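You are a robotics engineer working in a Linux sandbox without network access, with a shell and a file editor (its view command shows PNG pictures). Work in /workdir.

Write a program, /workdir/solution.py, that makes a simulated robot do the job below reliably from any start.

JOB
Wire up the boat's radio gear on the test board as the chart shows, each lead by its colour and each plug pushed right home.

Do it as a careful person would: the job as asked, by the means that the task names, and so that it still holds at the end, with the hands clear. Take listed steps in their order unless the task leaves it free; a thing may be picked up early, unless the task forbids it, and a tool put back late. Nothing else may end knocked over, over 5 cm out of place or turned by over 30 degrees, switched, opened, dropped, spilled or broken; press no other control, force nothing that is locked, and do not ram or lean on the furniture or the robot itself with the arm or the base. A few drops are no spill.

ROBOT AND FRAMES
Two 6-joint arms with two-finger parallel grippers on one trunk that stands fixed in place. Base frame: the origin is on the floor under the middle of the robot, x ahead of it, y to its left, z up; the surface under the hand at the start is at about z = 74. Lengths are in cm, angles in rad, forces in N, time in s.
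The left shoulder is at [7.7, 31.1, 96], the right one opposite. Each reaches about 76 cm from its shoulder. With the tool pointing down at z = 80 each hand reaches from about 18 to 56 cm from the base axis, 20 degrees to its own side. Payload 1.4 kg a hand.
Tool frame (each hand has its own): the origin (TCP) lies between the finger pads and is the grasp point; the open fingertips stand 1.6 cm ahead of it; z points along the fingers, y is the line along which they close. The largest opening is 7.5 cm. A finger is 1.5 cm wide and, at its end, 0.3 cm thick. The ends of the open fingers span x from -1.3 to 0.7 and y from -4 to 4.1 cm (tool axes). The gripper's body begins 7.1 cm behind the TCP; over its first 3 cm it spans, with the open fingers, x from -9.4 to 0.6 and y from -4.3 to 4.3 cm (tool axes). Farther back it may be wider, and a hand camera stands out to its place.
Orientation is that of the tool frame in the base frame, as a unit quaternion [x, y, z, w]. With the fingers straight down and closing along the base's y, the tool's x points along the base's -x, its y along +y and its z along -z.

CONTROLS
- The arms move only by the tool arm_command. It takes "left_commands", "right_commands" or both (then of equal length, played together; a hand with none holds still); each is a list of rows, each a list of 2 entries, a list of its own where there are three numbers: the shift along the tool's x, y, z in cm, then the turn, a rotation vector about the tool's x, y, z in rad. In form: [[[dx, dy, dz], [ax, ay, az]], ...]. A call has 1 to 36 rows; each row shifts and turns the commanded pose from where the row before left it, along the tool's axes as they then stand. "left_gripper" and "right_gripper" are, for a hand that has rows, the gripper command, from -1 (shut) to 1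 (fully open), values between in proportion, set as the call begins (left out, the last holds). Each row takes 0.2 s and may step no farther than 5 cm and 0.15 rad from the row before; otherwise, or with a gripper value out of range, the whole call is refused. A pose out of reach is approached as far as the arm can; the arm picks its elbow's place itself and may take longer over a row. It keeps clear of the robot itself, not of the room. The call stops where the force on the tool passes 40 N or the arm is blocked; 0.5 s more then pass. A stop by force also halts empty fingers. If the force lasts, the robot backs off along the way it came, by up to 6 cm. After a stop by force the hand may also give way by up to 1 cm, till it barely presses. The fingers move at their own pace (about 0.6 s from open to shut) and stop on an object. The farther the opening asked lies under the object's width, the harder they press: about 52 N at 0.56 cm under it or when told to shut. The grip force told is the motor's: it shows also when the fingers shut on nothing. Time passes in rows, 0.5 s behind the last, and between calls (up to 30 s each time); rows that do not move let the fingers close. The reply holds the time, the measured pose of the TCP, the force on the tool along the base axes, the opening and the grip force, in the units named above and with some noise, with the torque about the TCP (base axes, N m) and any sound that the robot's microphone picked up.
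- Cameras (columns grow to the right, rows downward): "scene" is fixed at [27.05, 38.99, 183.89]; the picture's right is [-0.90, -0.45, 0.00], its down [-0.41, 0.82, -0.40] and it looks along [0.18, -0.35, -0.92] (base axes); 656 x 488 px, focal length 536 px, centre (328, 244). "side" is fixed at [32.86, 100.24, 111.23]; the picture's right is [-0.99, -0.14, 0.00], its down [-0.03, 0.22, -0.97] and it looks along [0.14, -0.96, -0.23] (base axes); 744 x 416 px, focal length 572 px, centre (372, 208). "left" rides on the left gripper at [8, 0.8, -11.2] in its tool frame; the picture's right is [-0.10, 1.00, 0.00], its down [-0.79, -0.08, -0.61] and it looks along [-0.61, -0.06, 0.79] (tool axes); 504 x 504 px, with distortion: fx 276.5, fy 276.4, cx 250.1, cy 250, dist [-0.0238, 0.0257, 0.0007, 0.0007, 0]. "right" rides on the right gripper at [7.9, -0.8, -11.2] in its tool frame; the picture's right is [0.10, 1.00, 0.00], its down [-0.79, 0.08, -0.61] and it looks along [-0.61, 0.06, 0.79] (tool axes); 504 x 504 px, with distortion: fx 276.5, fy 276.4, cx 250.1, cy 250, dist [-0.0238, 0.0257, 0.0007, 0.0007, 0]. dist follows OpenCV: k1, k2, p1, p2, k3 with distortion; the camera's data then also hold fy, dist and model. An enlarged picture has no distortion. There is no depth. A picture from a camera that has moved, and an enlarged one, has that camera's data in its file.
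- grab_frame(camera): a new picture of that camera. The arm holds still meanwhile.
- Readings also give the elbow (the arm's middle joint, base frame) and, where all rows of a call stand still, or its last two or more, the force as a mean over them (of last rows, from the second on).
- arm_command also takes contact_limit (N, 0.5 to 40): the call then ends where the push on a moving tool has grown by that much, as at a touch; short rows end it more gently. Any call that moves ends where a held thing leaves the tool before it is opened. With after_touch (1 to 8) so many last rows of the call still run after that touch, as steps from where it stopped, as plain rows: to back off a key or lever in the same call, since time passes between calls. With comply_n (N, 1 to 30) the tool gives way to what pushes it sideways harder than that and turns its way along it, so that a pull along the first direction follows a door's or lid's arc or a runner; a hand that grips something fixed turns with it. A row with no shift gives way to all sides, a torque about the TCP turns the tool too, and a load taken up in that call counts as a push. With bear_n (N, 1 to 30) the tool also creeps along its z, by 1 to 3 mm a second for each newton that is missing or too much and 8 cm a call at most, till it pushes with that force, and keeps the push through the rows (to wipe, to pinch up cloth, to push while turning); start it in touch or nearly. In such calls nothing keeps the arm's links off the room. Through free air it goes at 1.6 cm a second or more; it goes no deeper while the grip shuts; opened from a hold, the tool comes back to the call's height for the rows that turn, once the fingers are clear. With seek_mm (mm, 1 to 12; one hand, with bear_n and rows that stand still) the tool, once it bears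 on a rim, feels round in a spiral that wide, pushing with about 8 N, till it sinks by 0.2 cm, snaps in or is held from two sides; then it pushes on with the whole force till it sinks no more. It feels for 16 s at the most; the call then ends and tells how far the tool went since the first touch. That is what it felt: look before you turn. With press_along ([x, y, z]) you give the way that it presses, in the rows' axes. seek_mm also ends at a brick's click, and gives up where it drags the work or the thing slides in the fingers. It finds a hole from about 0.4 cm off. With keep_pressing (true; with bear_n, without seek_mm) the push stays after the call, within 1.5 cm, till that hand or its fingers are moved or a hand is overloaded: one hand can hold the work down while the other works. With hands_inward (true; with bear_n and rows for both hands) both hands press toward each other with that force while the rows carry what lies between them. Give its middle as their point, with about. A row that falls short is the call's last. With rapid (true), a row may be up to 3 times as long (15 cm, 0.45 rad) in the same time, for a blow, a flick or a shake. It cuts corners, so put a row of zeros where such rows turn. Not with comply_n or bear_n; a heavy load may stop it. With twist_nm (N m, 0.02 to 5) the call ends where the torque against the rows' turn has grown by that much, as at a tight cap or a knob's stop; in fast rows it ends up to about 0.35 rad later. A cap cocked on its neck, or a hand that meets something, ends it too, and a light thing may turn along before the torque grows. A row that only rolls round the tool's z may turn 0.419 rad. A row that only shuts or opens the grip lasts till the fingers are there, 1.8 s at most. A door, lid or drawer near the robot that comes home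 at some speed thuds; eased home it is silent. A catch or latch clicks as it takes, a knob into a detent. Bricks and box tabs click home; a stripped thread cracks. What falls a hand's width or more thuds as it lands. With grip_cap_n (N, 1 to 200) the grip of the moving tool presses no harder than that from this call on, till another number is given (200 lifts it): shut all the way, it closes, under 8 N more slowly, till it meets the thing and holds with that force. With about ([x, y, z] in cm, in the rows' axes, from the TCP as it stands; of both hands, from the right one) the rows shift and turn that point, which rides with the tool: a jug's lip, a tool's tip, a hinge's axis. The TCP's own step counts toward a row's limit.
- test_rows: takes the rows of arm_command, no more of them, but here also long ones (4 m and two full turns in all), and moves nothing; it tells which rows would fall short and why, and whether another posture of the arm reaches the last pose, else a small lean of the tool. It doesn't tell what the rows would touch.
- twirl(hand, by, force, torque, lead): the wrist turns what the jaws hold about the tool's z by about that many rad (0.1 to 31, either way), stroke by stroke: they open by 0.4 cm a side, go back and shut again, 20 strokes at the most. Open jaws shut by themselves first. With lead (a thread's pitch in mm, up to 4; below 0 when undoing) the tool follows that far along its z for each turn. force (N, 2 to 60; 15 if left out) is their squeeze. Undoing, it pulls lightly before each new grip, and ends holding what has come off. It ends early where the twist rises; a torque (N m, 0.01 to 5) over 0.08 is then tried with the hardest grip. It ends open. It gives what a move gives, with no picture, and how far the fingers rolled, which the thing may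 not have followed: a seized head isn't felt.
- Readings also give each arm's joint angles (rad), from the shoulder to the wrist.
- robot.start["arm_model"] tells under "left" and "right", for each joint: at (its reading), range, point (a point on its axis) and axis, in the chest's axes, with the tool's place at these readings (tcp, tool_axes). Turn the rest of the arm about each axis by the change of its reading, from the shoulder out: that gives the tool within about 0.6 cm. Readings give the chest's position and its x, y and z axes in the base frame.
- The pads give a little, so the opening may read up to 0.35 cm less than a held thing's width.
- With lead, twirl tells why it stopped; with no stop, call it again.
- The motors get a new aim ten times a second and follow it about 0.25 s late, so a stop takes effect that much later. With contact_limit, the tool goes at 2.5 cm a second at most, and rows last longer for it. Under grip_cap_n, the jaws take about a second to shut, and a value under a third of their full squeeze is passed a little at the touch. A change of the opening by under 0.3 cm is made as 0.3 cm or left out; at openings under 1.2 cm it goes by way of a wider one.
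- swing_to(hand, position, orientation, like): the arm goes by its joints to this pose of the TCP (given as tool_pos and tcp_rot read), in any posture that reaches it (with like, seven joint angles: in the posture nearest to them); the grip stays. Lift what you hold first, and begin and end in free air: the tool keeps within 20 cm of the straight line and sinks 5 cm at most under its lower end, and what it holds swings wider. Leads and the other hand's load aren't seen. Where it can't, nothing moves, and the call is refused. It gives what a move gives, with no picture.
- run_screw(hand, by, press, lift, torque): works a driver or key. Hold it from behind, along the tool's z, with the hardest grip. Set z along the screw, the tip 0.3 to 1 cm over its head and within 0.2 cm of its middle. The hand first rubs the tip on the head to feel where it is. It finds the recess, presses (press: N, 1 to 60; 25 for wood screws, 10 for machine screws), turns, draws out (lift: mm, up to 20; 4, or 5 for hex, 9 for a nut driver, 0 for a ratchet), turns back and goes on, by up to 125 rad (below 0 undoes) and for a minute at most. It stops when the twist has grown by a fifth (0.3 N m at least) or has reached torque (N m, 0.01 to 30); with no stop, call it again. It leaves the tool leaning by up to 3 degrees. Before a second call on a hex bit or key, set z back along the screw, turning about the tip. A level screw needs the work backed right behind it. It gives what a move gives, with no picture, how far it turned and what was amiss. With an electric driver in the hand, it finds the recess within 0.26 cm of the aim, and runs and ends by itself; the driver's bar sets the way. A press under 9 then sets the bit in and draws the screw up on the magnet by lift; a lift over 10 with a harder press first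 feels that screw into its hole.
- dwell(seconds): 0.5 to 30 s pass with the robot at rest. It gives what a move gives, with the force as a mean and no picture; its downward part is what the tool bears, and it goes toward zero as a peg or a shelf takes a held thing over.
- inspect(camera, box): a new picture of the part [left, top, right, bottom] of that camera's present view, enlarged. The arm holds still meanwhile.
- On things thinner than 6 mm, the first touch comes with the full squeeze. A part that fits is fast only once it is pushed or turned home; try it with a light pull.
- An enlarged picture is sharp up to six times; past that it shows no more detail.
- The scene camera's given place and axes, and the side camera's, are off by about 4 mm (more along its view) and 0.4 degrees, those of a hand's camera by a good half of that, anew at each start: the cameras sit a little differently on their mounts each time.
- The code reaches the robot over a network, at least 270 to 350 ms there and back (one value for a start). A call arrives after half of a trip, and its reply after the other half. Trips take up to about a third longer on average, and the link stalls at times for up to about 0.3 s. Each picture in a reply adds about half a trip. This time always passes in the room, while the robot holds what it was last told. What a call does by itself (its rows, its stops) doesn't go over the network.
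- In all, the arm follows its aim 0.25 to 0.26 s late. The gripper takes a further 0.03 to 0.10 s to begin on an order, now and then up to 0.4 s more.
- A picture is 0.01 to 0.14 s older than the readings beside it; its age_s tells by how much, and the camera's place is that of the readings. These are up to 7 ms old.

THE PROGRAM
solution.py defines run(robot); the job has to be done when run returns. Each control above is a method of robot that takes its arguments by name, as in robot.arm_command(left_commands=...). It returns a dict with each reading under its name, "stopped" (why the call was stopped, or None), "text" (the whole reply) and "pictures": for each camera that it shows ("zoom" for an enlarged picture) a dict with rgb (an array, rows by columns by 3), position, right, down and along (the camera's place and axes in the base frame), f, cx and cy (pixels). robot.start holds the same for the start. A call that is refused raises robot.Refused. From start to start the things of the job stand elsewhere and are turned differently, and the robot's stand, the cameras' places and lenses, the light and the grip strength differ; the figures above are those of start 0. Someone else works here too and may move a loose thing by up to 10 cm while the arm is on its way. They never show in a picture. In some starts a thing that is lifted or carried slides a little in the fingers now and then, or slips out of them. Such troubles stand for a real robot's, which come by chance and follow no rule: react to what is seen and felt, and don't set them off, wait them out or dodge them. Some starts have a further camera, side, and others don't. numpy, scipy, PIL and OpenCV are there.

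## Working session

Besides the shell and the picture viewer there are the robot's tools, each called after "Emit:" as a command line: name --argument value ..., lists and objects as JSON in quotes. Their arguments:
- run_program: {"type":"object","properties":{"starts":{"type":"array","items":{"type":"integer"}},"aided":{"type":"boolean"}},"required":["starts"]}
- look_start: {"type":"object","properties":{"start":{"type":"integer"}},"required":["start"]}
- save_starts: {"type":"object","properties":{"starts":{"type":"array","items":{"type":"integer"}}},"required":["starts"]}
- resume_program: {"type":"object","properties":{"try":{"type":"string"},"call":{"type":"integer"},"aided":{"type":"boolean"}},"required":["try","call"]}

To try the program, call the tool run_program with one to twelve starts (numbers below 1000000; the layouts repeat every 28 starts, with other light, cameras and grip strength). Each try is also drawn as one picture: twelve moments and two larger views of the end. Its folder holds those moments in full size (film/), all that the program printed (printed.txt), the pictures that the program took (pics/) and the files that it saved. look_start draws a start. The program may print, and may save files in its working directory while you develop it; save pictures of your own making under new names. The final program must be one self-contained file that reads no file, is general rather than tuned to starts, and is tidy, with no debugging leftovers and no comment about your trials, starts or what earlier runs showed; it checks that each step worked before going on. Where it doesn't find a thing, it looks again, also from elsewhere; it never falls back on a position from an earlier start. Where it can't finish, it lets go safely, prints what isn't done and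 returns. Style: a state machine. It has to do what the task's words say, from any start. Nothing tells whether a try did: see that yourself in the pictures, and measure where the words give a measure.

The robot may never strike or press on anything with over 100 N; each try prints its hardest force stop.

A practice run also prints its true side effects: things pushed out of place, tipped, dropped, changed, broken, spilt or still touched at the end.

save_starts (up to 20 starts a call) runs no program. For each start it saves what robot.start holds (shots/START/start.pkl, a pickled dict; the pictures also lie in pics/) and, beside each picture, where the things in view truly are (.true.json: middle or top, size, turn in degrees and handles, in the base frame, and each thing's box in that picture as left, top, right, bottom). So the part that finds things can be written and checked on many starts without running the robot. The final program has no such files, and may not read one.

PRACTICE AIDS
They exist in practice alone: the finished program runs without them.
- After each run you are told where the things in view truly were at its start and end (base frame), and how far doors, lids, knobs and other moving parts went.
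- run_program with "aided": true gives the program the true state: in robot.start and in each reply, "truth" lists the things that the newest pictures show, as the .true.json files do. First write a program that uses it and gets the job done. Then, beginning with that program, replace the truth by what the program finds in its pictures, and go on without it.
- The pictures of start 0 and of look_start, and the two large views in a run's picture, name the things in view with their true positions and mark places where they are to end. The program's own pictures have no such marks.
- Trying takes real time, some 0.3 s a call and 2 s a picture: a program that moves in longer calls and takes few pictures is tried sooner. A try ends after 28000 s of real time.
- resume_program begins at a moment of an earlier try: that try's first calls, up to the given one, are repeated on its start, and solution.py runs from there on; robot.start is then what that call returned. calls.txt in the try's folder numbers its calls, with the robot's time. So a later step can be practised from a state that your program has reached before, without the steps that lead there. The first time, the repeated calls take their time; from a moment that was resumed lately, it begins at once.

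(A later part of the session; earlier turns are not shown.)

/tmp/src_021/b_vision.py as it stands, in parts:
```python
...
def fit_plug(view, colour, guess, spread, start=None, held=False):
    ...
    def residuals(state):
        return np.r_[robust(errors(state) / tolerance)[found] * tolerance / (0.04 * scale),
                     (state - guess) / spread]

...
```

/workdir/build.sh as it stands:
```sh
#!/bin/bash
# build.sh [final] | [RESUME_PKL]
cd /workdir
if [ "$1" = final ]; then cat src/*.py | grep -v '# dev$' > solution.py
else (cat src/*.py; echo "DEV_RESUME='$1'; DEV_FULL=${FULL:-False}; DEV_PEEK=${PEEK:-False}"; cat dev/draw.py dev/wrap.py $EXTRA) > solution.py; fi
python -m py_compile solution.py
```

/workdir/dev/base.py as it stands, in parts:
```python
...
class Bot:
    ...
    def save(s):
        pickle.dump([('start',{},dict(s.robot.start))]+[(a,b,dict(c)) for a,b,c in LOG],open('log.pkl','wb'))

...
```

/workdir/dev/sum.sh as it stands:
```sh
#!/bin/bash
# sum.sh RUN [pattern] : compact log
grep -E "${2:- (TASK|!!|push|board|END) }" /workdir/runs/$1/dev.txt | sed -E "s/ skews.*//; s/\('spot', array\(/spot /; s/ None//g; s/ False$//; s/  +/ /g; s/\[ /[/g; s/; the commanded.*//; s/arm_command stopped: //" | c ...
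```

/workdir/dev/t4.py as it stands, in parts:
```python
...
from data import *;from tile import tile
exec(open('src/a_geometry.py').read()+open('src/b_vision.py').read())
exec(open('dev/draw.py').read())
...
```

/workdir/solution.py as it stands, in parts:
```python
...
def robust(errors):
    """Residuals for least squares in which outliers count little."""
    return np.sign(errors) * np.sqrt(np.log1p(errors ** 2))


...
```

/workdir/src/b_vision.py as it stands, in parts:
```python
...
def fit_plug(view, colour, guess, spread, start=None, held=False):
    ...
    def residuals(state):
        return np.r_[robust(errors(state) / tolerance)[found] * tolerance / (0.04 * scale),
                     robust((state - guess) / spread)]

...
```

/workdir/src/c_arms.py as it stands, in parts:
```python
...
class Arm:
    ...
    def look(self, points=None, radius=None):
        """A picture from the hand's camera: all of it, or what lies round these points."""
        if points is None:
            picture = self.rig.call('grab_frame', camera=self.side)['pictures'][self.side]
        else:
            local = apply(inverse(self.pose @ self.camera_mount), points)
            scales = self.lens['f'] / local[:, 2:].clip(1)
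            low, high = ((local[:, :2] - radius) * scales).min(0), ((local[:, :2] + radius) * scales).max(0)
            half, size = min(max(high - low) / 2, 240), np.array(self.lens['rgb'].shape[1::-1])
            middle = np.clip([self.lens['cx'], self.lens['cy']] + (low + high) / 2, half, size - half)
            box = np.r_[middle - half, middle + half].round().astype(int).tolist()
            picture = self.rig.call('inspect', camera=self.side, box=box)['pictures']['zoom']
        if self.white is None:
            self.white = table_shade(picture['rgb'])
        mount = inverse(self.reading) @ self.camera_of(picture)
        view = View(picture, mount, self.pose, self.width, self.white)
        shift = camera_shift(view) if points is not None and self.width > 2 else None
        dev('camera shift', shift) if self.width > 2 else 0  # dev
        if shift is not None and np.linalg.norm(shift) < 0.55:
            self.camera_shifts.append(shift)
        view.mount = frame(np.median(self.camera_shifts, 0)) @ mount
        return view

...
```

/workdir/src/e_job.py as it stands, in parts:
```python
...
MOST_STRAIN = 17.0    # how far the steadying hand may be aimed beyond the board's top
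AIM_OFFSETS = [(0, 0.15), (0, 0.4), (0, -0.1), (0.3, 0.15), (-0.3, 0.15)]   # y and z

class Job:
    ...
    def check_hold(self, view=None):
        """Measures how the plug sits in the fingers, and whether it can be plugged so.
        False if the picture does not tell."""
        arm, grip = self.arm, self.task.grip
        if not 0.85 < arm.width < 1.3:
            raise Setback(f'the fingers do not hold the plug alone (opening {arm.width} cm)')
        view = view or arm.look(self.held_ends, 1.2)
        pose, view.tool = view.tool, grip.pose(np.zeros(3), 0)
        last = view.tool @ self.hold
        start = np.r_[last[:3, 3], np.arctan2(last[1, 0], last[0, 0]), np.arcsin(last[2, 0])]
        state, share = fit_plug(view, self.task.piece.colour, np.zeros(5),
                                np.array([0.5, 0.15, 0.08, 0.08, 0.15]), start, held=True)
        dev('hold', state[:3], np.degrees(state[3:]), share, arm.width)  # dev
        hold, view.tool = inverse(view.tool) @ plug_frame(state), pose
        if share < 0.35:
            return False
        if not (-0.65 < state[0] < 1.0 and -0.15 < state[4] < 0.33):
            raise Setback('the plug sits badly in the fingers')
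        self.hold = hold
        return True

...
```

```bash
cd /workdir && python - <<'E'
p='src/b_vision.py';s=open(p).read()
s=s.replace("""                     robust((state - guess) / spread)]""","""                     (state - guess) / spread]""")
open(p,'w').write(s)
p='src/e_job.py';s=open(p).read()
s=s.replace("np.array([0.5, 0.15, 0.08, 0.08, 0.15]), start","np.array([0.6, 0.15, 0.2, 0.08, 0.15]), start")
s=s.replace("if not (-0.65 < state[0] < 1.0 and","if not (-0.8 < state[0] < 1.0 and")
s=s.replace("AIM_OFFSETS = [(0, 0.15), (0, 0.4), (0, -0.1), (0.3, 0.15), (-0.3, 0.15)]","AIM_OFFSETS = [(0, 0.15), (0, -0.1), (0, 0.4), (0.3, 0.15), (-0.3, 0.15)]")
open(p,'w').write(s)
E
rm -f /tmp/cap_021*; ./build.sh && python -m py_compile solution.py
```

```text
(no output)
```

Emit:
run_program --starts '[2,3,4,5]'

```text
start 2: the program ran to its end; ended at 1251 s after 597 calls; force stops 0; side effects: rg red b on the floor; picture: runs/028_start2/film.png
truly, at the start (base frame, cm): green lead middle [58.7, 15.1, 74.2]; green plug middle [40.5, 17.2, 74.6], turned 83.0 degrees; green plug middle [76.9, 13.0, 74.6], turned -97.0 degrees; blue lead middle [34.9, -18.2, 74.3]; blue plug middle [26.4, -2.3, 74.6], turned 27.0 degrees; blue plug middle [38.0, -35.1, 74.6], turned 173.0 degrees; yellow lead middle [31.5, -14.1, 74.2]; yellow plug middle [35.6, 4.7, 74.6], turned 19.0 degrees; yellow plug middle [29.9, -32.3, 74.6], turned -143.0 degrees; red lead middle [54.0, -51.2, 74.2]; red plug middle [36.3, -54.5, 74.6], turned 100.0 degrees; red plug middle [71.8, -48.1, 74.6], turned -80.0 degrees; radio test board middle [53.1, -15.7, 80.2], turned -88.0 degrees; scrap tray middle [33.5, 26.0, 75.4], turned -90.0 degrees
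truly, at the end (base frame, cm): green lead middle [36.4, 10.1, 76.4]; green plug middle [45.3, 5.1, 77.7], turned 77.0 degrees; green plug middle [46.7, 11.1, 77.7], turned 79.0 degrees; blue lead middle [37.2, 2.6, 76.3]; blue plug middle [42.9, -5.8, 77.7], turned 77.0 degrees; blue plug middle [44.2, 0.2, 77.7], turned 77.0 degrees; yellow lead middle [29.5, -10.3, 73.4]; yellow plug middle [41.5, -10.7, 77.6], turned -101.0 degrees; yellow plug middle [24.4, -9.6, 58.8], turned -72.0 degrees; red lead middle [9.7, -23.5, 2.3]; red plug middle [8.1, -18.1, 5.2], turned -64.0 degrees; motor clamp middle [31.8, 42.0, 74.5], turned -95.0 degrees; scrap tray middle [33.5, 26.0, 75.4], turned -90.0 degrees; thumb nut middle [37.3, 42.0, 74.8], turned 0.0 degrees; launch hull middle [47.0, 40.0, 79.0], turned -90.0 degrees; new motor middle [34.4, 54.2, 75.1], turned -86.0 degrees
Not done: yellow (1 not home), red (2 not home)

start 3: the program ran to its end; ended at 723 s after 364 calls; force stops 0; side effects: none; picture: runs/028_start3/film.png
truly, at the start (base frame, cm): green lead middle [57.5, 28.6, 74.2]; green plug middle [39.4, 25.9, 74.6], turned 98.0 degrees; green plug middle [75.6, 31.2, 74.6], turned -82.0 degrees; blue lead middle [45.4, -6.4, 74.2]; blue plug middle [45.2, 11.9, 74.6], turned 1.0 degrees; blue plug middle [45.6, -24.7, 74.6], turned -179.0 degrees; yellow lead middle [40.3, -1.7, 74.2]; yellow plug middle [40.9, 18.8, 74.6], turned -2.0 degrees; yellow plug middle [39.8, -22.3, 74.6], turned 178.0 degrees; red lead middle [58.7, -31.5, 74.2]; red plug middle [41.5, -36.9, 74.6], turned 107.0 degrees; red plug middle [76.0, -26.2, 74.6], turned -73.0 degrees; scrap tray middle [38.5, 41.0, 75.4], turned -90.0 degrees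; motor clamp middle [36.8, 57.0, 74.5], turned -95.0 degrees; thumb nut middle [42.3, 57.0, 74.8], turned 0.0 degrees; launch hull middle [52.0, 55.0, 79.0], turned -90.0 degrees
truly, at the end (base frame, cm): green lead middle [41.0, 12.4, 76.3]; green plug middle [47.9, 13.4, 77.7], turned -90.0 degrees; green plug middle [47.6, 19.6, 77.7], turned -88.0 degrees; blue lead middle [39.9, -1.2, 75.8]; blue plug middle [48.3, 2.3, 77.7], turned -88.0 degrees; blue plug middle [48.2, -5.8, 75.7], turned -127.0 degrees; yellow lead middle [39.7, -13.7, 75.4]; yellow plug middle [48.3, -2.7, 77.7], turned -89.0 degrees; yellow plug middle [49.2, -26.2, 77.7], turned -88.0 degrees; red lead middle [39.3, -11.2, 76.0]; red plug middle [48.8, -16.6, 77.7], turned -87.0 degrees; red plug middle [48.5, -7.7, 77.7], turned -88.0 degrees; scrap tray middle [38.5, 41.0, 75.4], turned -90.0 degrees; motor clamp middle [36.8, 57.0, 74.5], turned -95.0 degrees; thumb nut middle [42.3, 57.0, 74.8], turned 0.0 degrees; launch hull middle [52.0, 55.0, 79.0], turned -90.0 degrees
Not done: blue (1 not home)

start 4: the program ran to its end; ended at 1411 s after 634 calls; force stops 2, the hardest at 42 N; side effects: none; picture: runs/028_start4/film.png
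truly, at the start (base frame, cm): green lead middle [53.8, 19.8, 74.2]; green plug middle [35.5, 20.0, 74.6], turned 89.0 degrees; green plug middle [72.1, 19.5, 74.6], turned -91.0 degrees; blue lead middle [37.2, -9.4, 74.2]; blue plug middle [37.9, 8.9, 74.6], turned -2.0 degrees; blue plug middle [36.6, -27.7, 74.6], turned 178.0 degrees; yellow lead middle [31.3, -16.0, 74.2]; yellow plug middle [31.8, 4.6, 74.6], turned -1.0 degrees; yellow plug middle [31.0, -36.5, 74.6], turned 179.0 degrees; red lead middle [53.8, -36.6, 74.2]; red plug middle [35.8, -35.8, 74.6], turned 88.0 degrees; red plug middle [71.9, -37.3, 74.6], turned -92.0 degrees; radio test board middle [52.4, -10.2, 80.3], turned -89.0 degrees; scrap tray middle [33.5, 31.0, 75.4], turned -90.0 degrees; wiring chart middle [69.7, -4.7, 87.3], turned -89.0 degrees
truly, at the end (base frame, cm): green lead middle [36.6, 16.3, 76.3]; green plug middle [47.1, 17.6, 77.7], turned -108.0 degrees; green plug middle [45.1, 11.8, 77.7], turned 71.0 degrees; blue lead middle [33.8, 4.6, 76.1]; blue plug middle [41.5, 1.2, 77.7], turned -109.0 degrees; blue plug middle [43.5, 7.0, 77.7], turned -108.0 degrees; yellow lead middle [26.5, 0.6, 68.7]; yellow plug middle [39.7, -3.5, 77.7], turned -109.0 degrees; yellow plug middle [23.9, 0.2, 51.2], turned 164.0 degrees; red lead middle [35.0, -28.6, 78.0]; red plug middle [24.3, -25.8, 69.0], turned 172.0 degrees; red plug middle [50.3, -33.3, 75.1], turned 151.0 degrees; scrap tray middle [33.5, 31.1, 75.4], turned -90.0 degrees; motor clamp middle [31.8, 47.0, 74.5], turned -95.0 degrees; thumb nut middle [37.3, 47.0, 74.8], turned 0.0 degrees; launch hull middle [47.0, 45.0, 79.0], turned -90.0 degrees
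Not done: yellow (1 not home), red (2 not home)

start 5: the program ran to its end; ended at 684 s after 330 calls; force stops 0; side effects: none; picture: runs/028_start5/film.png
truly, at the start (base frame, cm): green lead middle [51.5, 23.7, 74.2]; green plug middle [33.2, 23.4, 74.6], turned 91.0 degrees; green plug middle [69.8, 23.9, 74.6], turned -89.0 degrees; blue lead middle [36.3, -9.6, 74.2]; blue plug middle [36.4, 8.7, 74.6], turned 0.0 degrees; blue plug middle [36.2, -27.9, 74.6], turned 180.0 degrees; yellow lead middle [43.9, -1.1, 74.2]; yellow plug middle [45.1, 19.5, 74.6], turned -3.0 degrees; yellow plug middle [42.8, -21.6, 74.6], turned 177.0 degrees; red lead middle [56.8, -32.2, 74.3]; red plug middle [38.9, -34.2, 74.6], turned 96.0 degrees; red plug middle [74.8, -30.4, 74.6], turned -84.0 degrees; radio test board middle [55.4, -4.9, 80.3], turned -93.0 degrees; scrap tray middle [33.5, 36.0, 75.4], turned -90.0 degrees
truly, at the end (base frame, cm): green lead middle [40.5, 16.4, 76.1]; green plug middle [50.1, 12.4, 77.7], turned -92.0 degrees; green plug middle [50.5, 18.6, 77.7], turned -94.0 degrees; blue lead middle [41.6, 8.0, 76.0]; blue plug middle [49.4, 1.2, 77.7], turned -94.0 degrees; blue plug middle [49.8, 7.4, 77.7], turned -93.0 degrees; yellow lead middle [39.1, -14.5, 75.6]; yellow plug middle [48.9, -3.8, 77.7], turned -93.0 degrees; yellow plug middle [47.6, -27.2, 77.7], turned -94.0 degrees; red lead middle [38.9, -13.2, 76.4]; red plug middle [48.7, -8.8, 77.8], turned 87.0 degrees; red plug middle [48.2, -17.6, 77.7], turned 86.0 degrees; scrap tray middle [33.5, 36.0, 75.4], turned -90.0 degrees; motor clamp middle [31.8, 52.0, 74.5], turned -95.0 degrees; thumb nut middle [37.3, 52.0, 74.8], turned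 0.0 degrees; launch hull middle [47.0, 50.0, 79.0], turned -90.0 degrees
All eight plugs are home.
```

```bash
cd /workdir; for s in 2 3; do echo "--- $s"; dev/sum.sh 028_start$s; done
```

```text
--- 2
5 board [49.67 -15.63] 2.21
5 TASK yellow [-19.6 -16.2] -54.00 right [35. 0. 0.] False 3.20 cost 0.16 socket -22.80
29 push 15 [1.01 0. -0.05] snap [0.26 -0.49 0.16]
38 board [48.55 -15.83] 2.34
38 TASK yellow [-13.8 11.4] 84.00 right [35. 0. 0.] False 3.20 cost 0.12 socket 0.75
63 push 15 [1.33 -0.13 -0.29] snap [-0.03 0.06 -0.66]
72 board [49.34 -15.39] 3.55
72 TASK blue [-22.6 14. ] 102.00 right [35. 0. 0.] False 3.20 cost 0.46 socket 5.75
95 push 15 [-0.26 -0.2 -0.86] [-0.12 0.12 -0.67]
97 !! approach: the plug sits badly in the fingers
99 TASK blue [-7.04 4.4 ] 1.00 right [35. 0. 0.] False 3.20 cost 0 socket spot [-7.4, -12. ]), 0)
108 board [49.14 -15.55] 3.32
108 TASK blue [-5.2 -10.2] -24.00 right [35. 0. 0.] False 3.20 cost 0.75 socket 5.75
133 !! approach: the socket does not show
135 TASK blue [-6.19 5.42] 0.00 right [35. 0. 0.] False 3.20 cost 0 socket spot [-8.8, 6.2]), 0)
144 board [49.4 -15.42] 4.22
144 TASK blue [-8. 6.8] 30.00 right [35. 0. 0.] False 3.20 cost 0.12 socket 5.75
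169 push 15 [1.27 -0.1 -0.11] snap [-0.26 0.19 -0.83]
178 board [49.19 -15.78] 2.40
178 TASK blue [-13.39 -13.53] -59.00 right [15. 0. 0.] False 3.20 cost 8.03 socket spot [-19.44, 3.3 ]), -72) 7.25
197 board [43.45 -12.06] -13.83
197 TASK yellow [-9.8 -18. ] -30.00 right [20. 0. 0.] False 3.20 cost 6.06 socket spot [-11.6, 13.2]), -36)
215 board [43.27 -11.95] -12.92
215 TASK yellow [-8.2 11.8] -30.00 left [20. 0. 0.] False 3.20 cost 7.50 socket spot [-11.6, 21.6]), -24)
233 board [42.92 -11.75] -12.63
233 TASK yellow [-10.2 23. ] 6.00 right [35. 0. 0.] False 3.20 cost 1.11 socket -22.80
259 !! approach: the socket does not show
261 TASK yellow [-10.71 -19.36] -9.00 right [35. 0. 0.] False 3.20 cost 0 socket spot [-7.4, 13.2]), -12)
263 !! lay_down: the hand does not get to the spot
264 TASK yellow [-18.4 -17.69] -20.00 right [35. 0. 0.] False 3.20 cost 0 socket spot [-10.71, -19.36]), -9)
266 !! lay_down: the hand does not get to the spot
267 TASK yellow [-22.01 -24.26] -24.00 right [35. 0. 0.] False 3.20 cost 0 socket spot [-18.4 , -17.69]), -20)
269 !! lay_down: the hand does not get to the spot
276 board [43.14 -11.39] -13.79
276 TASK yellow [-15.14 -6.29] -145.00 right [15. 0. 24.] True 3.20 cost 16.25 socket spot [-9.4 , 0.34]), 120) 25.25
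294 board [43.34 -11.65] -12.57
294 TASK blue [-7.8 -13.6] -24.00 left [42. 0. 0.] False 3.20 cost 0.44 socket 12.00
319 push 15 [1.13 -0.02 0.09] snap [-0.22 -0.42 -1.07]
328 board [43.24 -11.62] -12.94
328 TASK green [-8.2 28. ] -174.00 left [20. 0. -12.] True 3.20 cost 4.72 socket spot [-15.8, 18.8]), 60) [-23.5 27.8 28. ]
347 board [43.02 -11.35] -12.21
347 TASK green [-14.8 19.8] 60.00 left [20. 0. 0.] False 3.20 cost 5.58 socket spot [-15.8, 20.2]), 60) [-24. 27.94 28. ]
366 board [43.49 -11.54] -13.19
366 TASK green [-16. 24.] 42.00 left [35. 0. 0.] False 3.20 cost 1.51 socket 23.25
389 push 15 [1.25 0.17 0.01] snap [-0.38 -0.42 -1.37]
398 board [43.23 -11.49] -12.57
398 TASK green [-12.8 18.6] 30.00 left [35. 0. 0.] False 3.20 cost 0.18 socket 17.00
426 push 15 [1.14 0.06 0.05] snap [-0.6 -0.57 -1.45]
435 board [43.17 -11.41] -12.25
435 TASK red [3. -43.] -156.00 right [20. 0. 0.] True 3.20 cost 5.07 socket spot [-6. , -35.8]), -96)
454 board [43.07 -11.47] -12.03
454 TASK red [-10. -33.] -144.00 right [10. 7. 12.] True 3.20 cost 6.20 socket spot [-8.8, -17.6]), -48) [-21. -25.81 28. ]
474 board [42.92 -11.45] -12.14
474 TASK red [-7.8 -17.4] -42.00 right [20. 0. 0.] False 3.20 cost 7.06 socket spot [-6. , -7.8]), -36) [-21. -25.78 28. ]
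493 board [43. -11.46] -11.95
493 TASK yellow [-16.42 -2.07] -148.00 left [15. 0. 0.] False 2.40 cost 18.02 socket spot [-9.09, -6.69]), -72) 25.25
512 board [43.21 -11.5 ] -12.68
512 TASK yellow [-15.5 -4.88] -135.00 right [15. 0. 12.] True 2.40 cost 18.97 socket spot [-9.4 , 0.34]), 120) 25.25
530 board [43.23 -11.44] -11.82
530 TASK yellow [-17.24 -0.94] -133.00 right [15. 0. 12.] True 3.20 cost 19.87 socket spot [-9.4 , -1.06]), 120) 24.25
539 !! take: the fingers have not got it (opening 0.0 cm)
546 board [42.96 -11.39] -11.94
546 TASK yellow [-16.85 -1.15] -132.00 left [15. 0. 0.] False 3.20 cost 21.47 socket spot [-9.09, -6.69]), -72) 24.25
551 !! take: the yellow cord is not where it was
558 board [43.45 -11.57] -13.06
558 TASK yellow [-16.41 -1.52] 169.00 right [15. 0. -12.] False 3.20 cost 22.19 socket spot [-9.4 , -1.06]), 120) 23.25
568 !! take: the fingers have not got it (opening 0.08 cm)
575 board [43.08 -11.47] -12.50
575 TASK yellow [-16.87 -0.16] -138.00 right [15. 0. 24.] True 3.20 cost 26.50 socket spot [-9.4 , -1.06]), 120) 24.25
593 board [43.06 -11.35] -11.63
597 !! Not done: yellow (1 not home), red (2 not home)
597 END real 2459
--- 3
5 board [50.22 -3.57] 2.09
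5 TASK yellow [-10.8 -18.4] -90.00 right [35. 0. 12.] False 3.20 cost 0.40 socket -22.80
30 push 15 [0.82 -0.04 0.15] snap [0.39 -0.3 0.75]
39 board [50.34 -3.41] 2.48
39 TASK yellow [-10.6 11.4] 78.00 right [35. 0. 0.] False 3.20 cost 0.19 socket 0.75
64 push 15 [0.52 -0.01 0.16] snap [-0.09 -0.01 0.17]
73 board [50.19 -3.7 ] 1.73
73 TASK blue [-4. 15.2] 84.00 right [35. -7. -12.] False 3.20 cost 1.67 socket 5.75
97 push 15 [1.01 -0.03 0.09] snap [-0.03 -0.21 0.21]
106 board [50.05 -3.61] 2.44
106 TASK blue [-5.2 -19.6] -54.00 right [20. 0. 0.] False 2.40 cost 5.08 socket spot [-11.6, 13.2]), -36)
125 board [49.91 -3.54] 2.91
125 TASK green [-8.6 30. ] -174.00 left [20. 0. 0.] True 3.20 cost 4.19 socket spot [-8.8, 23. ]), 60) [-21. 31.19 28. ]
144 board [49.75 -3.5 ] 2.50
144 TASK green [1.8 34.8] 78.00 left [35. 0. -12.] False 3.20 cost 1.97 socket 23.25
169 push 15 [0.77 0. 0.1 ] [0.13 0.27 -0.29]
171 push 18 [0.79 -0.01 0.11] [0.14 0.26 -0.28]
173 push 21 [0.96 0.01 0.13] [0.12 0.28 -0.27]
175 push 24 [1.26 -0.06 0.15] snap [0.18 0.3 -0.28]
184 board [50.34 -3.59] 2.12
184 TASK green [-11.4 24. ] 54.00 left [35. 0. 0.] False 3.20 cost 0.75 socket 17.00
211 push 15 [0.27 0.09 -0.29] [0.09 -0.08 -0.24]
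220 push 15 [-0.32 -0.03 -1.62] [0.07 -0.19 -0.22]
229 push 15 [0.97 0.11 0.19] snap [0.28 0.02 -0.23]
238 board [50.15 -3.57] 2.49
238 TASK red [-9.6 -33. ] -168.00 right [20. 0. 0.] True 3.20 cost 4.21 socket spot [-15.8, -21.8]), -72) [-21. -31.6 28. ]
257 board [49.98 -3.51] 2.51
257 TASK red [7. -33.] -30.00 right [35. 7. 0.] False 3.20 cost 1.62 socket -4.25
281 push 15 [0.55 0.03 0.1 ] snap [0.03 -0.11 -0.02]
290 board [50.06 -3.58] 2.51
290 TASK red [-15.6 -21.2] -24.00 right [35. 0. 0.] False 3.20 cost 0.07 socket -13.10
316 push 15 [0.64 0.02 0.14] snap [0.3 -0.09 0.34]
325 board [50.08 -3.52] 2.52
330 board [49.98 -3.52] 3.35
335 board [49.8 -3.29] 2.15
340 board [50.05 -3.64] 2.87
345 board [50.11 -3.52] 2.60
350 board [50.03 -3.47] 3.30
355 board [49.65 -3.27] 2.49
360 board [50.14 -3.68] 2.81
364 !! Not done: blue (1 not home)
364 END real 1387
```

```bash
cd /workdir && for s in 4 5; do echo "--- $s"; dev/sum.sh 028_start$s; done; cat dev/maps.py
```

```text
--- 4
5 board [48.65 -10.63] -0.81
5 TASK yellow [-16.8 -26.2] -90.00 right [35. 0. 0.] False 3.20 cost 0.00 socket -22.80
30 push 15 [0.24 0.26 -0.64] [1.22 -1.39 1.73]
38 push 15 [1.1 0.07 -0. ] snap [1.18 -1.39 1.75]
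47 board [48.1 -10.42] 1.20
47 TASK yellow [-16.4 10. ] 84.00 right [35. 0. 0.] False 3.20 cost 0.22 socket 0.75
71 push 15 [0.9 -0.02 0.13] snap [-0.09 -0.03 0.58]
80 board [47.91 -10.62] 1.61
80 TASK blue [-9.6 19.2] 84.00 right [35. 0. 0.] False 3.20 cost 0.28 socket 5.75
104 push 15 [1.17 -0.06 0.01] snap [-0.02 -0.04 0.34]
113 board [47.92 -10.49] 2.14
113 TASK blue [-13.32 -12.44] -76.00 right [15. 0. 0.] True 3.20 cost 7.29 socket spot [-19.91, 8.84]), -72) 4.25
124 !! lay_down: the hand does not get to the spot
125 TASK blue [-19.86 13.95] -68.00 right [15. 0. 0.] True 3.20 cost 0 socket spot [-12.59, -12.25]), -73)
127 !! lay_down: stopped in row 9 (right hand): the force on the tool passed its limit at 42 N (the readings are from after the stop)
128 TASK blue [-12.96 -11.18] -73.00 right [15. 0. 0.] True 3.20 cost 0 socket spot [-19.86, 13.95]), -68)
137 board [40.79 -5.02] -18.50
137 TASK yellow [-9.8 -8.4] 42.00 left [20. 0. 12.] True 3.20 cost 6.16 socket spot [-6. , -14.8]), 96)
156 board [41.23 -3.3 ] -19.83
156 TASK yellow [-13.8 -16.6] -60.00 right [20. 0. 0.] True 3.20 cost 7.52 socket spot [-10.2, 14.6]), -60)
161 !! take: the yellow plug is not where it was
168 board [41.18 -4.98] -18.83
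168 TASK yellow [-12.8 -16.8] -54.00 left [20. 0. 0.] False 3.20 cost 9.01 socket spot [-10.2, 14.6]), -60)
173 !! take: the yellow plug is not where it was
180 board [40.93 -4.76] -19.23
180 TASK yellow [-12.8 -16.6] -60.00 right [10. -7. 12.] False 3.20 cost 10.93 socket spot [-6. , -31.6]), -48)
185 !! take: the yellow plug is not where it was
192 board [40.71 -4.8 ] -19.30
192 TASK green [-12.2 22.2] -156.00 left [20. 0. 0.] True 3.20 cost 4.54 socket spot [-8.8, 16. ]), 72) [-21. 26.45 28. ]
211 board [40.96 -4.77] -19.00
211 TASK green [-10.4 17. ] 84.00 left [20. 0. 0.] False 3.20 cost 5.52 socket spot [-6. , 14.6]), 72) [-24. 26.8 28. ]
230 board [41.04 -4.93] -19.57
230 TASK green [-6. 15.8] 66.00 left [35. 0. 0.] False 3.20 cost 1.50 socket 23.25
262 push 15 [0.46 0.18 0.19] [-0.29 0.16 0.61]
264 push 18 [0.49 0.13 0.2 ] [-0.34 0.17 0.6 ]
266 push 21 [0.49 0.15 0.21] [-0.31 0.14 0.61]
268 push 24 [0.54 0.15 0.2 ] [-0.27 0.15 0.59]
270 push 27 [0.92 0.17 0.26] snap [-0.33 0.14 0.59]
279 board [41.11 -5.04] -19.72
279 TASK blue [-14.4 -3. ] -6.00 left [10. -7. -12.] False 2.40 cost 7.22 socket spot [-8.8, 13.2]), -12)
289 !! take: the fingers have not got it (opening 0.0 cm)
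296 board [41.02 -4.99] -19.56
296 TASK blue [-14.2 -3.6] -6.00 right [20. -7. -24.] True 3.20 cost 8.15 socket spot [-7.4, -20.4]), -48)
315 board [40.69 -4.86] -19.49
315 TASK blue [-7.8 -20.2] -48.00 left [35. 0. 0.] False 3.20 cost 0.09 socket 12.00
350 push 15 [-0.83 0.1 -1.38] [-0.16 0.1 0.45]
368 push 15 [-0.74 -0. -1.42] [-0.06 0.14 0.42]
377 push 15 [-0.79 0.16 -1.14] [-0.01 0.21 0.42]
385 push 15 [0.21 0.13 -0.04] [-0.08 0.32 0.43]
395 push 15 [-0.7 -0.12 -1.44] [0.07 0.31 0.42]
395 !! push_home: the blue plug does not go home
397 TASK blue [-5.5 11.95] -1.00 left [35. 0. 0.] False 3.20 cost 0 socket spot [-13. , 11.8]), -36)
406 board [40.98 -5.01] -19.41
406 TASK green [-21.77 22.36] 70.00 left [15. 0. 12.] True 3.20 cost 8.82 socket spot [-9.15, 6.35]), -96) 12.25
415 !! take: the fingers have not got it (opening 0.1 cm)
422 board [40.86 -4.85] -19.00
422 TASK green [-11. 25.8] 0.00 left [20. 14. -24.] False 3.20 cost 8.44 socket spot [-8.8, -6.4]), -84)
440 board [40.86 -4.79] -19.01
440 TASK green [-8.6 -4. ] -48.00 left [35. 0. -12.] False 3.20 cost 0.39 socket 17.00
467 push 15 [0.32 -0.03 -0.2 ] [-0.28 0.04 0.46]
475 push 15 [-0.28 -0.05 -1.17] [-0.23 0.06 0.46]
485 push 15 [0.98 -0. 0.22] snap [-0.27 0.13 0.47]
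494 board [41.02 -5.03] -19.46
494 TASK red [5. -31.4] -168.00 right [20. 0. 0.] True 3.20 cost 5.26 socket spot [-6., -26.]), -72)
513 board [40.64 -4.97] -19.38
513 TASK yellow [-19. 0.2] 96.00 right [35. 0. 0.] False 3.20 cost 13.76 socket spot [-7.4, -16.2]), 96)
518 !! take: the yellow plug is not where it was
525 board [40.59 -4.83] -19.02
525 TASK yellow [-8. -11.8] 24.00 left [10. 0. 12.] True 3.20 cost 13.76 socket spot [-15.8, -12. ]), 36)
537 !! lay_down: the hand does not get to the spot
538 TASK yellow [-16.45 -10.9 ] 35.00 left [10. 0. 0.] True 3.20 cost 0 socket spot [-15.8, -12. ]), 36)
540 !! lay_down: the hand does not get to the spot
541 TASK yellow [-16. -11.19] 35.00 left [10. 0. 0.] True 3.20 cost 0 socket spot [-16.45, -10.9 ]), 35)
543 !! lay_down: the hand does not get to the spot
544 TASK yellow [-16.44 -10.64] 35.00 left [10. 0. 0.] True 3.20 cost 0 socket spot [-16. , -11.19]), 35)
546 !! lay_down: the hand does not get to the spot
553 board [40.54 -4.97] -18.51
553 TASK blue [-10.6 10.6] 24.00 left [35. 0. 0.] False 3.20 cost 0.17 socket 12.00
577 push 15 [1.19 0. 0.18] snap [-0.34 0.05 0.36]
586 board [42.54 -4.67] -17.10
586 TASK yellow [-16.06 -7.72] -51.00 left [15. 0. 12.] False 3.20 cost 20.31 socket spot [-10.49, 3.11]), -72) 16.25
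591 !! take: the yellow cord is not where it was
598 board [42.45 -4.66] -16.22
598 TASK red [20.09 -26.09] 31.00 right [15. 0. 0.] False 3.20 cost 8.51 socket spot [-10.25, -8.09]), 36) 5.25
610 !! take: the fingers have not got it (opening 0.0 cm)
617 board [42.38 -4.62] -15.34
617 TASK red [-4.76 -26.2 ] 180.00 right [15. 0. 0.] True 3.20 cost 10.43 socket spot [-5.35, -32.22]), 96) 6.25
623 !! take: stopped in row 4 (right hand): the force on the tool passed its limit at 41 N (the readings are from after the stop)
630 board [42.59 -4.74] -15.29
634 !! Not done: yellow (1 not home), red (2 not home)
634 END real 2572
--- 5
5 board [50.51 -4.59] -3.36
5 TASK yellow [-6.8 -17.6] -84.00 right [35. 0. 12.] False 3.20 cost 0.36 socket -22.80
30 push 15 [0.38 -0.29 -0.19] snap [0.2 -0.12 -0.12]
39 board [50.9 -4.06] -2.39
39 TASK yellow [-9. 11.4] 78.00 right [35. 0. 0.] False 3.20 cost 0.19 socket 0.75
64 push 15 [0.92 -0.12 0.08] snap [0.01 -0.15 0.17]
73 board [50.69 -4.24] -1.87
73 TASK blue [-14.6 12.4] 90.00 right [35. 0. 0.] False 3.20 cost 0.23 socket 5.75
100 push 15 [-0.12 0.15 -0.09] [-0.11 -0.07 -0.06]
109 push 15 [1.17 -0.05 0.04] snap [-0.05 -0.06 -0.05]
118 board [50.78 -4.22] -1.74
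118 TASK blue [-14.2 -20.8] -72.00 left [42. 0. 0.] False 3.20 cost 1.27 socket 12.00
144 push 15 [0.71 -0.06 0.11] snap [0.14 0.05 -0.12]
153 board [50.64 -4.24] -2.73
153 TASK green [-18.2 27.2] -174.00 left [20. 0. 0.] True 3.20 cost 4.03 socket spot [-18.6, 3.4]), -132) [-22. 30.53 28. ]
172 board [50.73 -4.18] -2.64
172 TASK green [1.2 32.8] 60.00 left [35. 0. 12.] False 3.20 cost 2.84 socket 23.25
196 push 15 [1.01 -0.01 0.15] [0.06 -0.2 -0.09]
197 push 18 [1.2 0.03 0.17] snap [-0.03 -0.34 -0.11]
206 board [50.58 -4.28] -2.87
206 TASK green [-20.8 -2.2] -84.00 left [35. 0. 0.] False 3.20 cost 0.08 socket 17.00
231 push 15 [1.03 -0. 0.15] snap [-0.24 -0.32 -0.41]
240 board [50.62 -4.17] -2.55
240 TASK red [-9.8 -30.2] -168.00 right [20. 0. 0.] True 3.20 cost 4.08 socket spot [-20., -5.]), 120) [-22.5 -31.68 28. ]
260 board [50.68 -4.29] -2.95
260 TASK red [3.4 -32. ] -42.00 right [35. 7. 12.] False 3.20 cost 2.86 socket -13.10
284 push 15 [0.77 -0.03 0.03] snap [0.31 -0.28 0.07]
293 board [50.79 -4.34] -2.86
293 TASK red [-18.4 -2.2] 42.00 right [35. 0. 0.] False 3.20 cost 0.14 socket -4.25
317 push 15 [0.73 0.01 0.11] snap [0.13 -0.07 0.26]
326 board [50.7 -4.26] -2.64
330 !! All eight plugs are home.
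330 END real 1340
import sys,glob,numpy as np
from PIL import Image,ImageDraw
sys.path.insert(0,'/workdir/dev');from data import rundir;d=rundir(sys.argv[1]);F=sorted(glob.glob(d+'/map*.png'))
if len(sys.argv)>2: F=[F[int(i)] for i in sys.argv[2:]]
I=[]
for f in F:
    im=Image.open(f).crop((20,40,520,250));ImageDraw.Draw(im).text((2,2),f[-6:-4],fill=(255,255,0));I.append(np.array(im))
c=min(3,len(I))
while len(I)%c: I.append(I[0]*0)
Image.fromarray(np.vstack([np.hstack(I[i:i+c]) for i in range(0,len(I),c)])).save('/workdir/v/m.png')
```

```bash
cd /workdir && python dev/maps.py 028_start2 2 5 6 7 8 9
```

```text
(no output)
```

View /workdir/v/m.png

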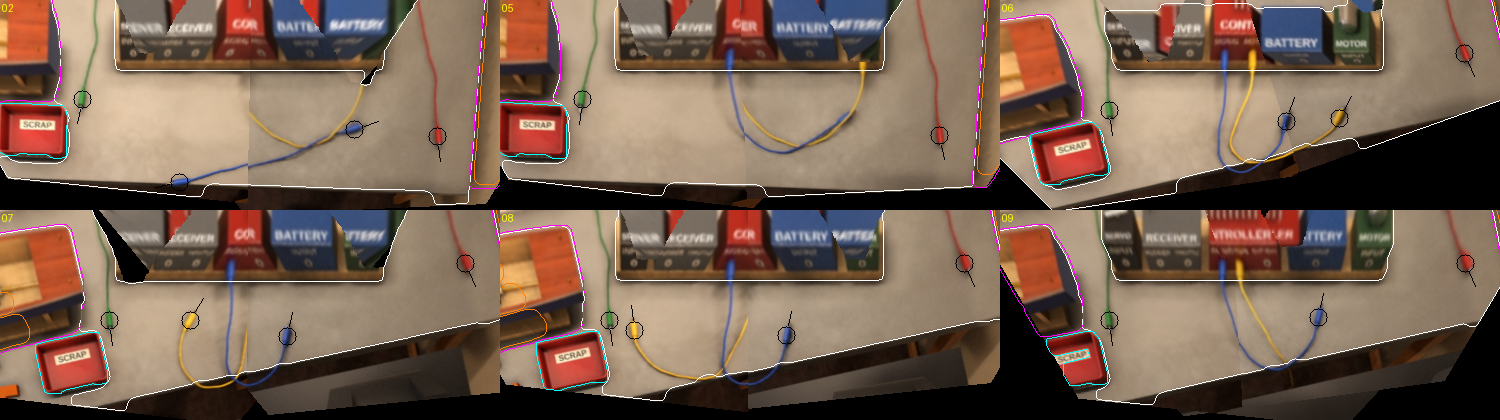

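```bash
cd /workdir && for s in 2 4; do grep -E " (TASK|shut|down|laid) " runs/028_start$s/dev.txt | awk '/TASK/{c=($NF!="None")} c' | sed -E "s/\('spot'.*//; s/  +/ /g; s/\[ /[/g; s/cost.*//" | cut -c1-110; done; python dev/maps.py 028_start3 2 3 4 5 8 9; cp v/m.png v/m3.png; python dev/maps.py 028_start4 2 3 4 9 10 11;python - <<'E'
from PIL import Image
a=Image.open('/workdir/v/m3.png');b=Image.open('/workdir/v/m.png');o=Image.new('RGB',(a.width,a.height+b.height));o.paste(a,(0,0));o.paste(b,(0,a.height));o.save('/workdir/v/m.png')
E
```

```text
178 TASK blue [-13.39 -13.53] -59.00 right [15. 0. 0.] False 3.20 
186 down [-0.13 -0.09 -1.57] [-0.5, -1.0, -0.2]
187 shut [-0.14 -0.1 -1.57] 0.27
190 laid [0.29 3.7 0.55] 0.27 [-0.9, -0.8, 0.4]
276 TASK yellow [-15.14 -6.29] -145.00 right [15. 0. 24.] True 3.20 
283 down [0.01 -0.09 -1.13] [0.0, -0.9, 8.7]
284 shut [0.05 0.1 -1.17] 0.20
287 laid [0.43 0.55 -0.08] 0.18 [-0.3, -0.4, 2.2]
493 TASK yellow [-16.42 -2.07] -148.00 left [15. 0. 0.] False 2.40 
501 down [-0.07 -0.05 0.12] [-0.2, -0.5, 10.7]
502 shut [0.24 -0.93 0.11] 0.13
505 laid [0.6 -0.55 0.23] 0.13 [0.2, 0.7, 5.2]
512 TASK yellow [-15.5 -4.88] -135.00 right [15. 0. 12.] True 2.40 
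519 down [-0.05 -0.12 -1.35] [-0.2, -0.3, 6.5]
520 shut [-0.3 0.02 -1.39] 0.15
523 laid [0.15 0.39 -0.12] 0.14 [-0.2, 0.8, 0.6]
530 TASK yellow [-17.24 -0.94] -133.00 right [15. 0. 12.] True 3.20 
537 down [0.24 0.11 0.59] [0.4, 0.0, 1.8]
538 shut [0.16 0.1 0.52] 0.00
546 TASK yellow [-16.85 -1.15] -132.00 left [15. 0. 0.] False 3.20 
558 TASK yellow [-16.41 -1.52] 169.00 right [15. 0. -12.] False 3.20 
566 down [-0.02 0.18 -1.49] [0.5, 0.0, 0.6]
567 shut [-0.08 0.05 -1.51] 0.10
575 TASK yellow [-16.87 -0.16] -138.00 right [15. 0. 24.] True 3.20 
582 down [-0.03 -0.13 -1.35] [0.3, -2.5, 7.1]
583 shut [-0.19 0. -1.34] 0.15
586 laid [0.97 0.94 0.13] 0.10 [-0.2, -0.5, 1.0]
113 TASK blue [-13.32 -12.44] -76.00 right [15. 0. 0.] True 3.20 
120 down [-0.06 0.05 -0.42] [-1.8, -2.2, 14.8]
121 shut [-1.01 -0.26 -0.51] 0.22
124 laid [0.35 5.42 1.17] 0.22 [-0.8, -1.7, 1.0]
406 TASK green [-21.77 22.36] 70.00 left [15. 0. 12.] True 3.20 
413 down [-0.23 -0.16 -0.02] [-4.3, 2.2, 25.0]
414 shut [0.34 -0.3 -0. ] 0.13
586 TASK yellow [-16.06 -7.72] -51.00 left [15. 0. 12.] False 3.20 
598 TASK red [20.09 -26.09] 31.00 right [15. 0. 0.] False 3.20 
608 down [0.18 0.33 1.83] [-4.6, 3.1, 20.3]
609 shut [0.69 -0.85 1.75] 0.00
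617 TASK red [-4.76 -26.2 ] 180.00 right [15. 0. 0.] True 3.20 
```

View /workdir/v/m.png

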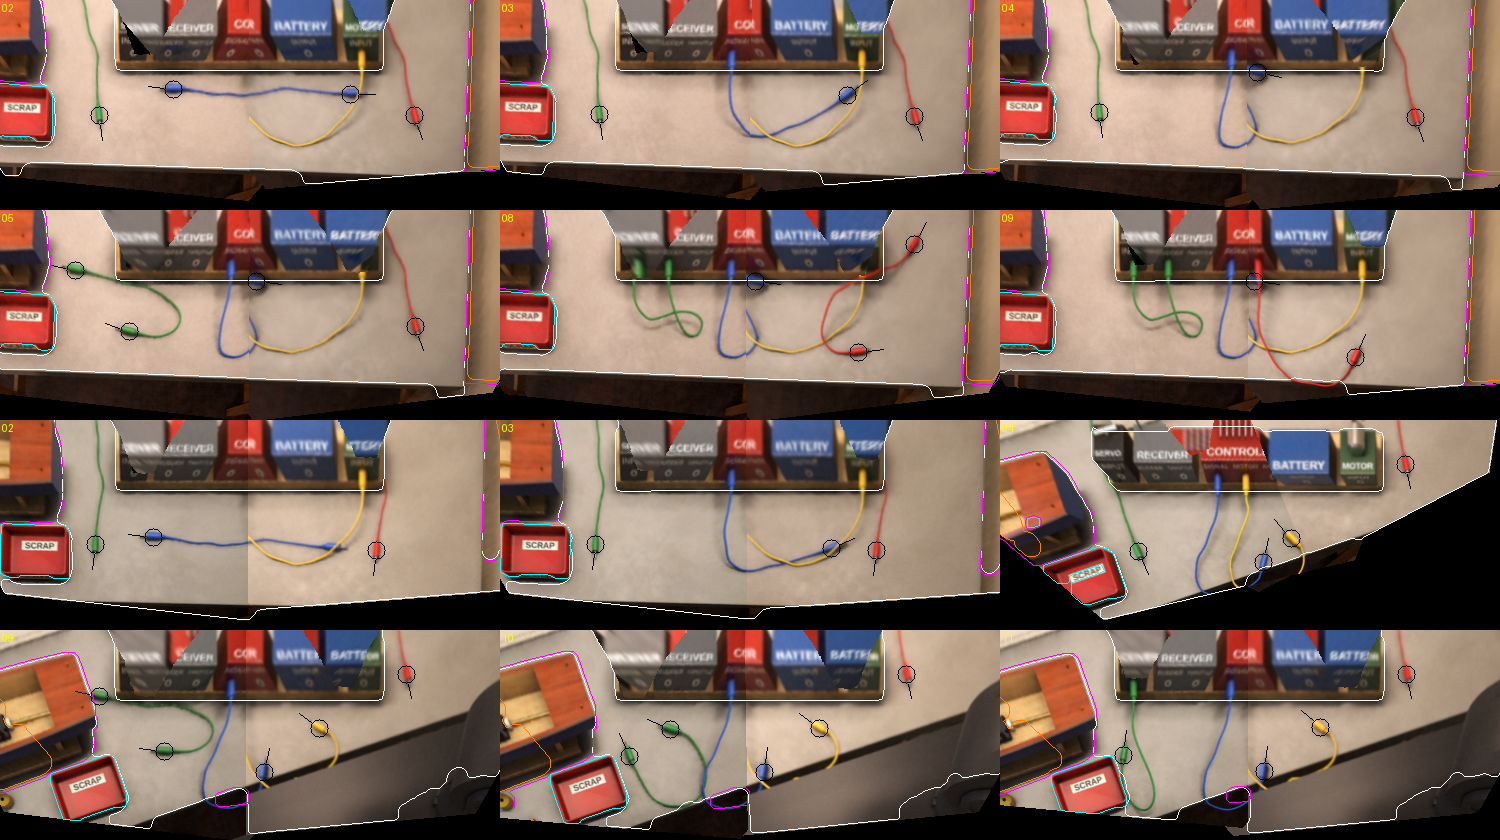

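```bash
cd /workdir && f(){ awk -v a=$2 -v b=$3 '$1>=a && $1<=b' runs/028_start$1/dev.txt | grep -E " (hover|shut|gate|hold|ring|push|run|first|camera) " | sed -E 's/  +/ /g; s/\[ /[/g; s/camera shift/cs/' | awk '/ run /{r=$0; n++; next} {if (r) print r, "x" n; r=""; n=0; print}' | cut -c1-100; }; f 4 316 396; echo; f 3 185 230
```

```text
320 cs None
320 hover 0.80 [-0.19 -1.41 1.76] [4.96 -4.49]
325 shut [0.12 -0.27 -0.12] 1.06
327 hold [-0.14 -0.12 0.1 ] [0.43 -2.62] 0.37 1.06
329 gate 0.47 [-1.21 1.4 -0.85] [-0. -0.64 -3.7 ]
330 hold [-0.27 -0.2 0.1 ] [-0.43 -3.95] 0.72 1.06
334 first [-3.15 0.18 0.03]
335 hold [-0.23 -0.22 0.1 ] [-0.15 -3.71] 0.67 1.06
335 ring [-0.04 -0.01 0.04] 0.47
336 first [-2.68 0.16 -0.27]
337 hold [-0.21 -0.21 0.09] [-0.2 -3.6] 0.70 1.06
337 ring [-0.09 0.1 0.06] 0.42
338 first [-2.65 0.11 -0.33]
339 hold [-0.26 -0.2 0.12] [-0.11 -3.69] 0.70 1.06
339 ring [-0.14 0.13 0.12] 0.47
341 hold [-0.25 -0.21 0.11] [-0.17 -4.07] 0.79 1.06
341 ring [-0.14 -0.03 -0.12] 0.17
348 run [-1. 0.09 -0.19] x8
350 push 15 [-0.83 0.1 -1.38] [-0.16 0.1 0.45]
351 first [-1.1 -0.18 0.54]
352 hold [-0.23 -0.2 0.11] [-0.04 -3.75] 0.77 1.06
352 ring [-0.14 0.02 1.05] 0.14
353 first [-1.63 -0.12 0.77]
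354 hold [-0.21 -0.22 0.11] [-0.28 -3.62] 0.74 1.06
354 ring [-0.16 -0.28 0.45] 0.24
355 first [-2.59 0.18 0.17]
356 hold [-0.24 -0.2 0.11] [-0.11 -3.69] 0.70 1.06
356 ring [-0.19 0.11 0.16] 0.44
358 hold [-0.2 -0.21 0.1 ] [-0.32 -3.73] 0.70 1.06
358 ring [-0.19 0.24 0.08] 0.33
366 run [-0.93 -0.01 -0.17] x9
368 push 15 [-0.74 -0. -1.42] [-0.06 0.14 0.42]
369 first [-2. -0.08 -0.24]
370 hold [-0.15 -0.21 0.11] [0.14 -3.43] 0.67 1.09
370 ring [-0.25 0.12 0.25] 0.50
371 first [-1.97 0.12 0.29]
372 hold [-0.21 -0.22 0.11] [-0. -3.67] 0.72 1.09
372 ring [-0.26 0.04 0.24] 0.54
373 run [-0.95 -0.08 0.65] x1
375 hold [-0.18 -0.18 0.11] [-0.01 -3.52] 0.70 1.09
375 ring [-0.27 0.01 0.04] 0.24
375 run [-0.88 -0.03 -0.05] x1
377 push 15 [-0.79 0.16 -1.14] [-0.01 0.21 0.42]
378 first [-2.52 0.28 -0.71]
379 hold [-0.16 -0.2 0.13] [0.2 -3.33] 0.67 1.09
379 ring [-0.38 0.11 0.3 ] 0.53
381 run [-0.74 -0.02 0.34] x2
383 hold [-0.16 -0.21 0.1 ] [-0.13 -3.49] 0.70 1.09
383 ring [-0.4 0.33 0.17] 0.60
383 run [-0.71 -0.1 -0.03] x1
385 push 15 [0.21 0.13 -0.04] [-0.08 0.32 0.43]
386 first [-0.02 -0.29 0.18]
387 hold [-0.19 -0.2 0.12] [0.01 -0.11] 0.71 1.09
387 ring [-0.4 0.18 0.92] 0.14
388 first [-4.19 0.5 0.1 ]
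389 hold [-0.21 -0.2 0.11] [0.66 -0.48] 0.67 1.09
389 ring [-0.44 -0.12 0.11] 0.47
390 run [-1.17 0.25 0.29] x1
392 hold [-0.22 -0.2 0.11] [0.18 -0.34] 0.69 1.09
392 ring [-0.44 -0.25 0.01] 0.08
393 run [-0.84 0.07 -0.06] x2
395 push 15 [-0.7 -0.12 -1.44] [0.07 0.31 0.42]

189 cs None
189 hover 0.83 [-0.98 -0.5 0.35] [4.16 1.68]
193 shut [0.75 -0.26 -0.12] 1.10
195 hold [-0.03 -0.2 0.02] [-4.69 -8.13] 0.37 1.10
197 gate 0.57 [0.41 0.22 -0.44] [0.32 0.32 -0.95]
198 hold [-0.32 -0.21 -0.03] [0.24 -2.69] 0.79 1.10
202 first [-3.36 0.69 0.02]
203 hold [-0.31 -0.23 -0.02] [0.48 -2.45] 0.88 1.09
203 ring [0.06 0.04 -0.1 ] 0.83
206 run [-0.53 -0.36 0.16] x3
208 hold [-0.37 -0.2 -0.04] [0.24 -2.92] 0.81 1.09
208 ring [0.07 0.13 -0.1 ] 0.38
209 run [-0.83 -0.08 -0.13] x2
211 push 15 [0.27 0.09 -0.29] [0.09 -0.08 -0.24]
212 first [-2.8 0.48 -1.08]
213 hold [-0.38 -0.25 0.01] [-0.68 -0.54] 0.83 1.09
213 ring [0.04 0.06 -0.03] 1.00
214 run [-0.49 0.07 1.09] x1
216 hold [-0.38 -0.24 0. ] [-0.62 -0.67] 0.86 1.09
216 ring [0.04 0.06 -0.18] 0.58
218 run [-0.86 0.15 -0.08] x3
220 push 15 [-0.32 -0.03 -1.62] [0.07 -0.19 -0.22]
221 first [-3.53 0.17 -1.38]
222 hold [-0.4 -0.22 0.02] [-0.5 -0.67] 0.88 1.09
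222 ring [0.07 0.07 -0.09] 0.86
225 run [-0.52 0.34 0.22] x3
227 hold [-0.36 -0.22 0.04] [-0.43 -0.65] 0.86 1.09
227 ring [0.04 -0.06 -0.01] 0.21
227 run [-0.49 0.08 0.09] x1
229 push 15 [0.97 0.11 0.19] snap [0.28 0.02 -0.23]
```

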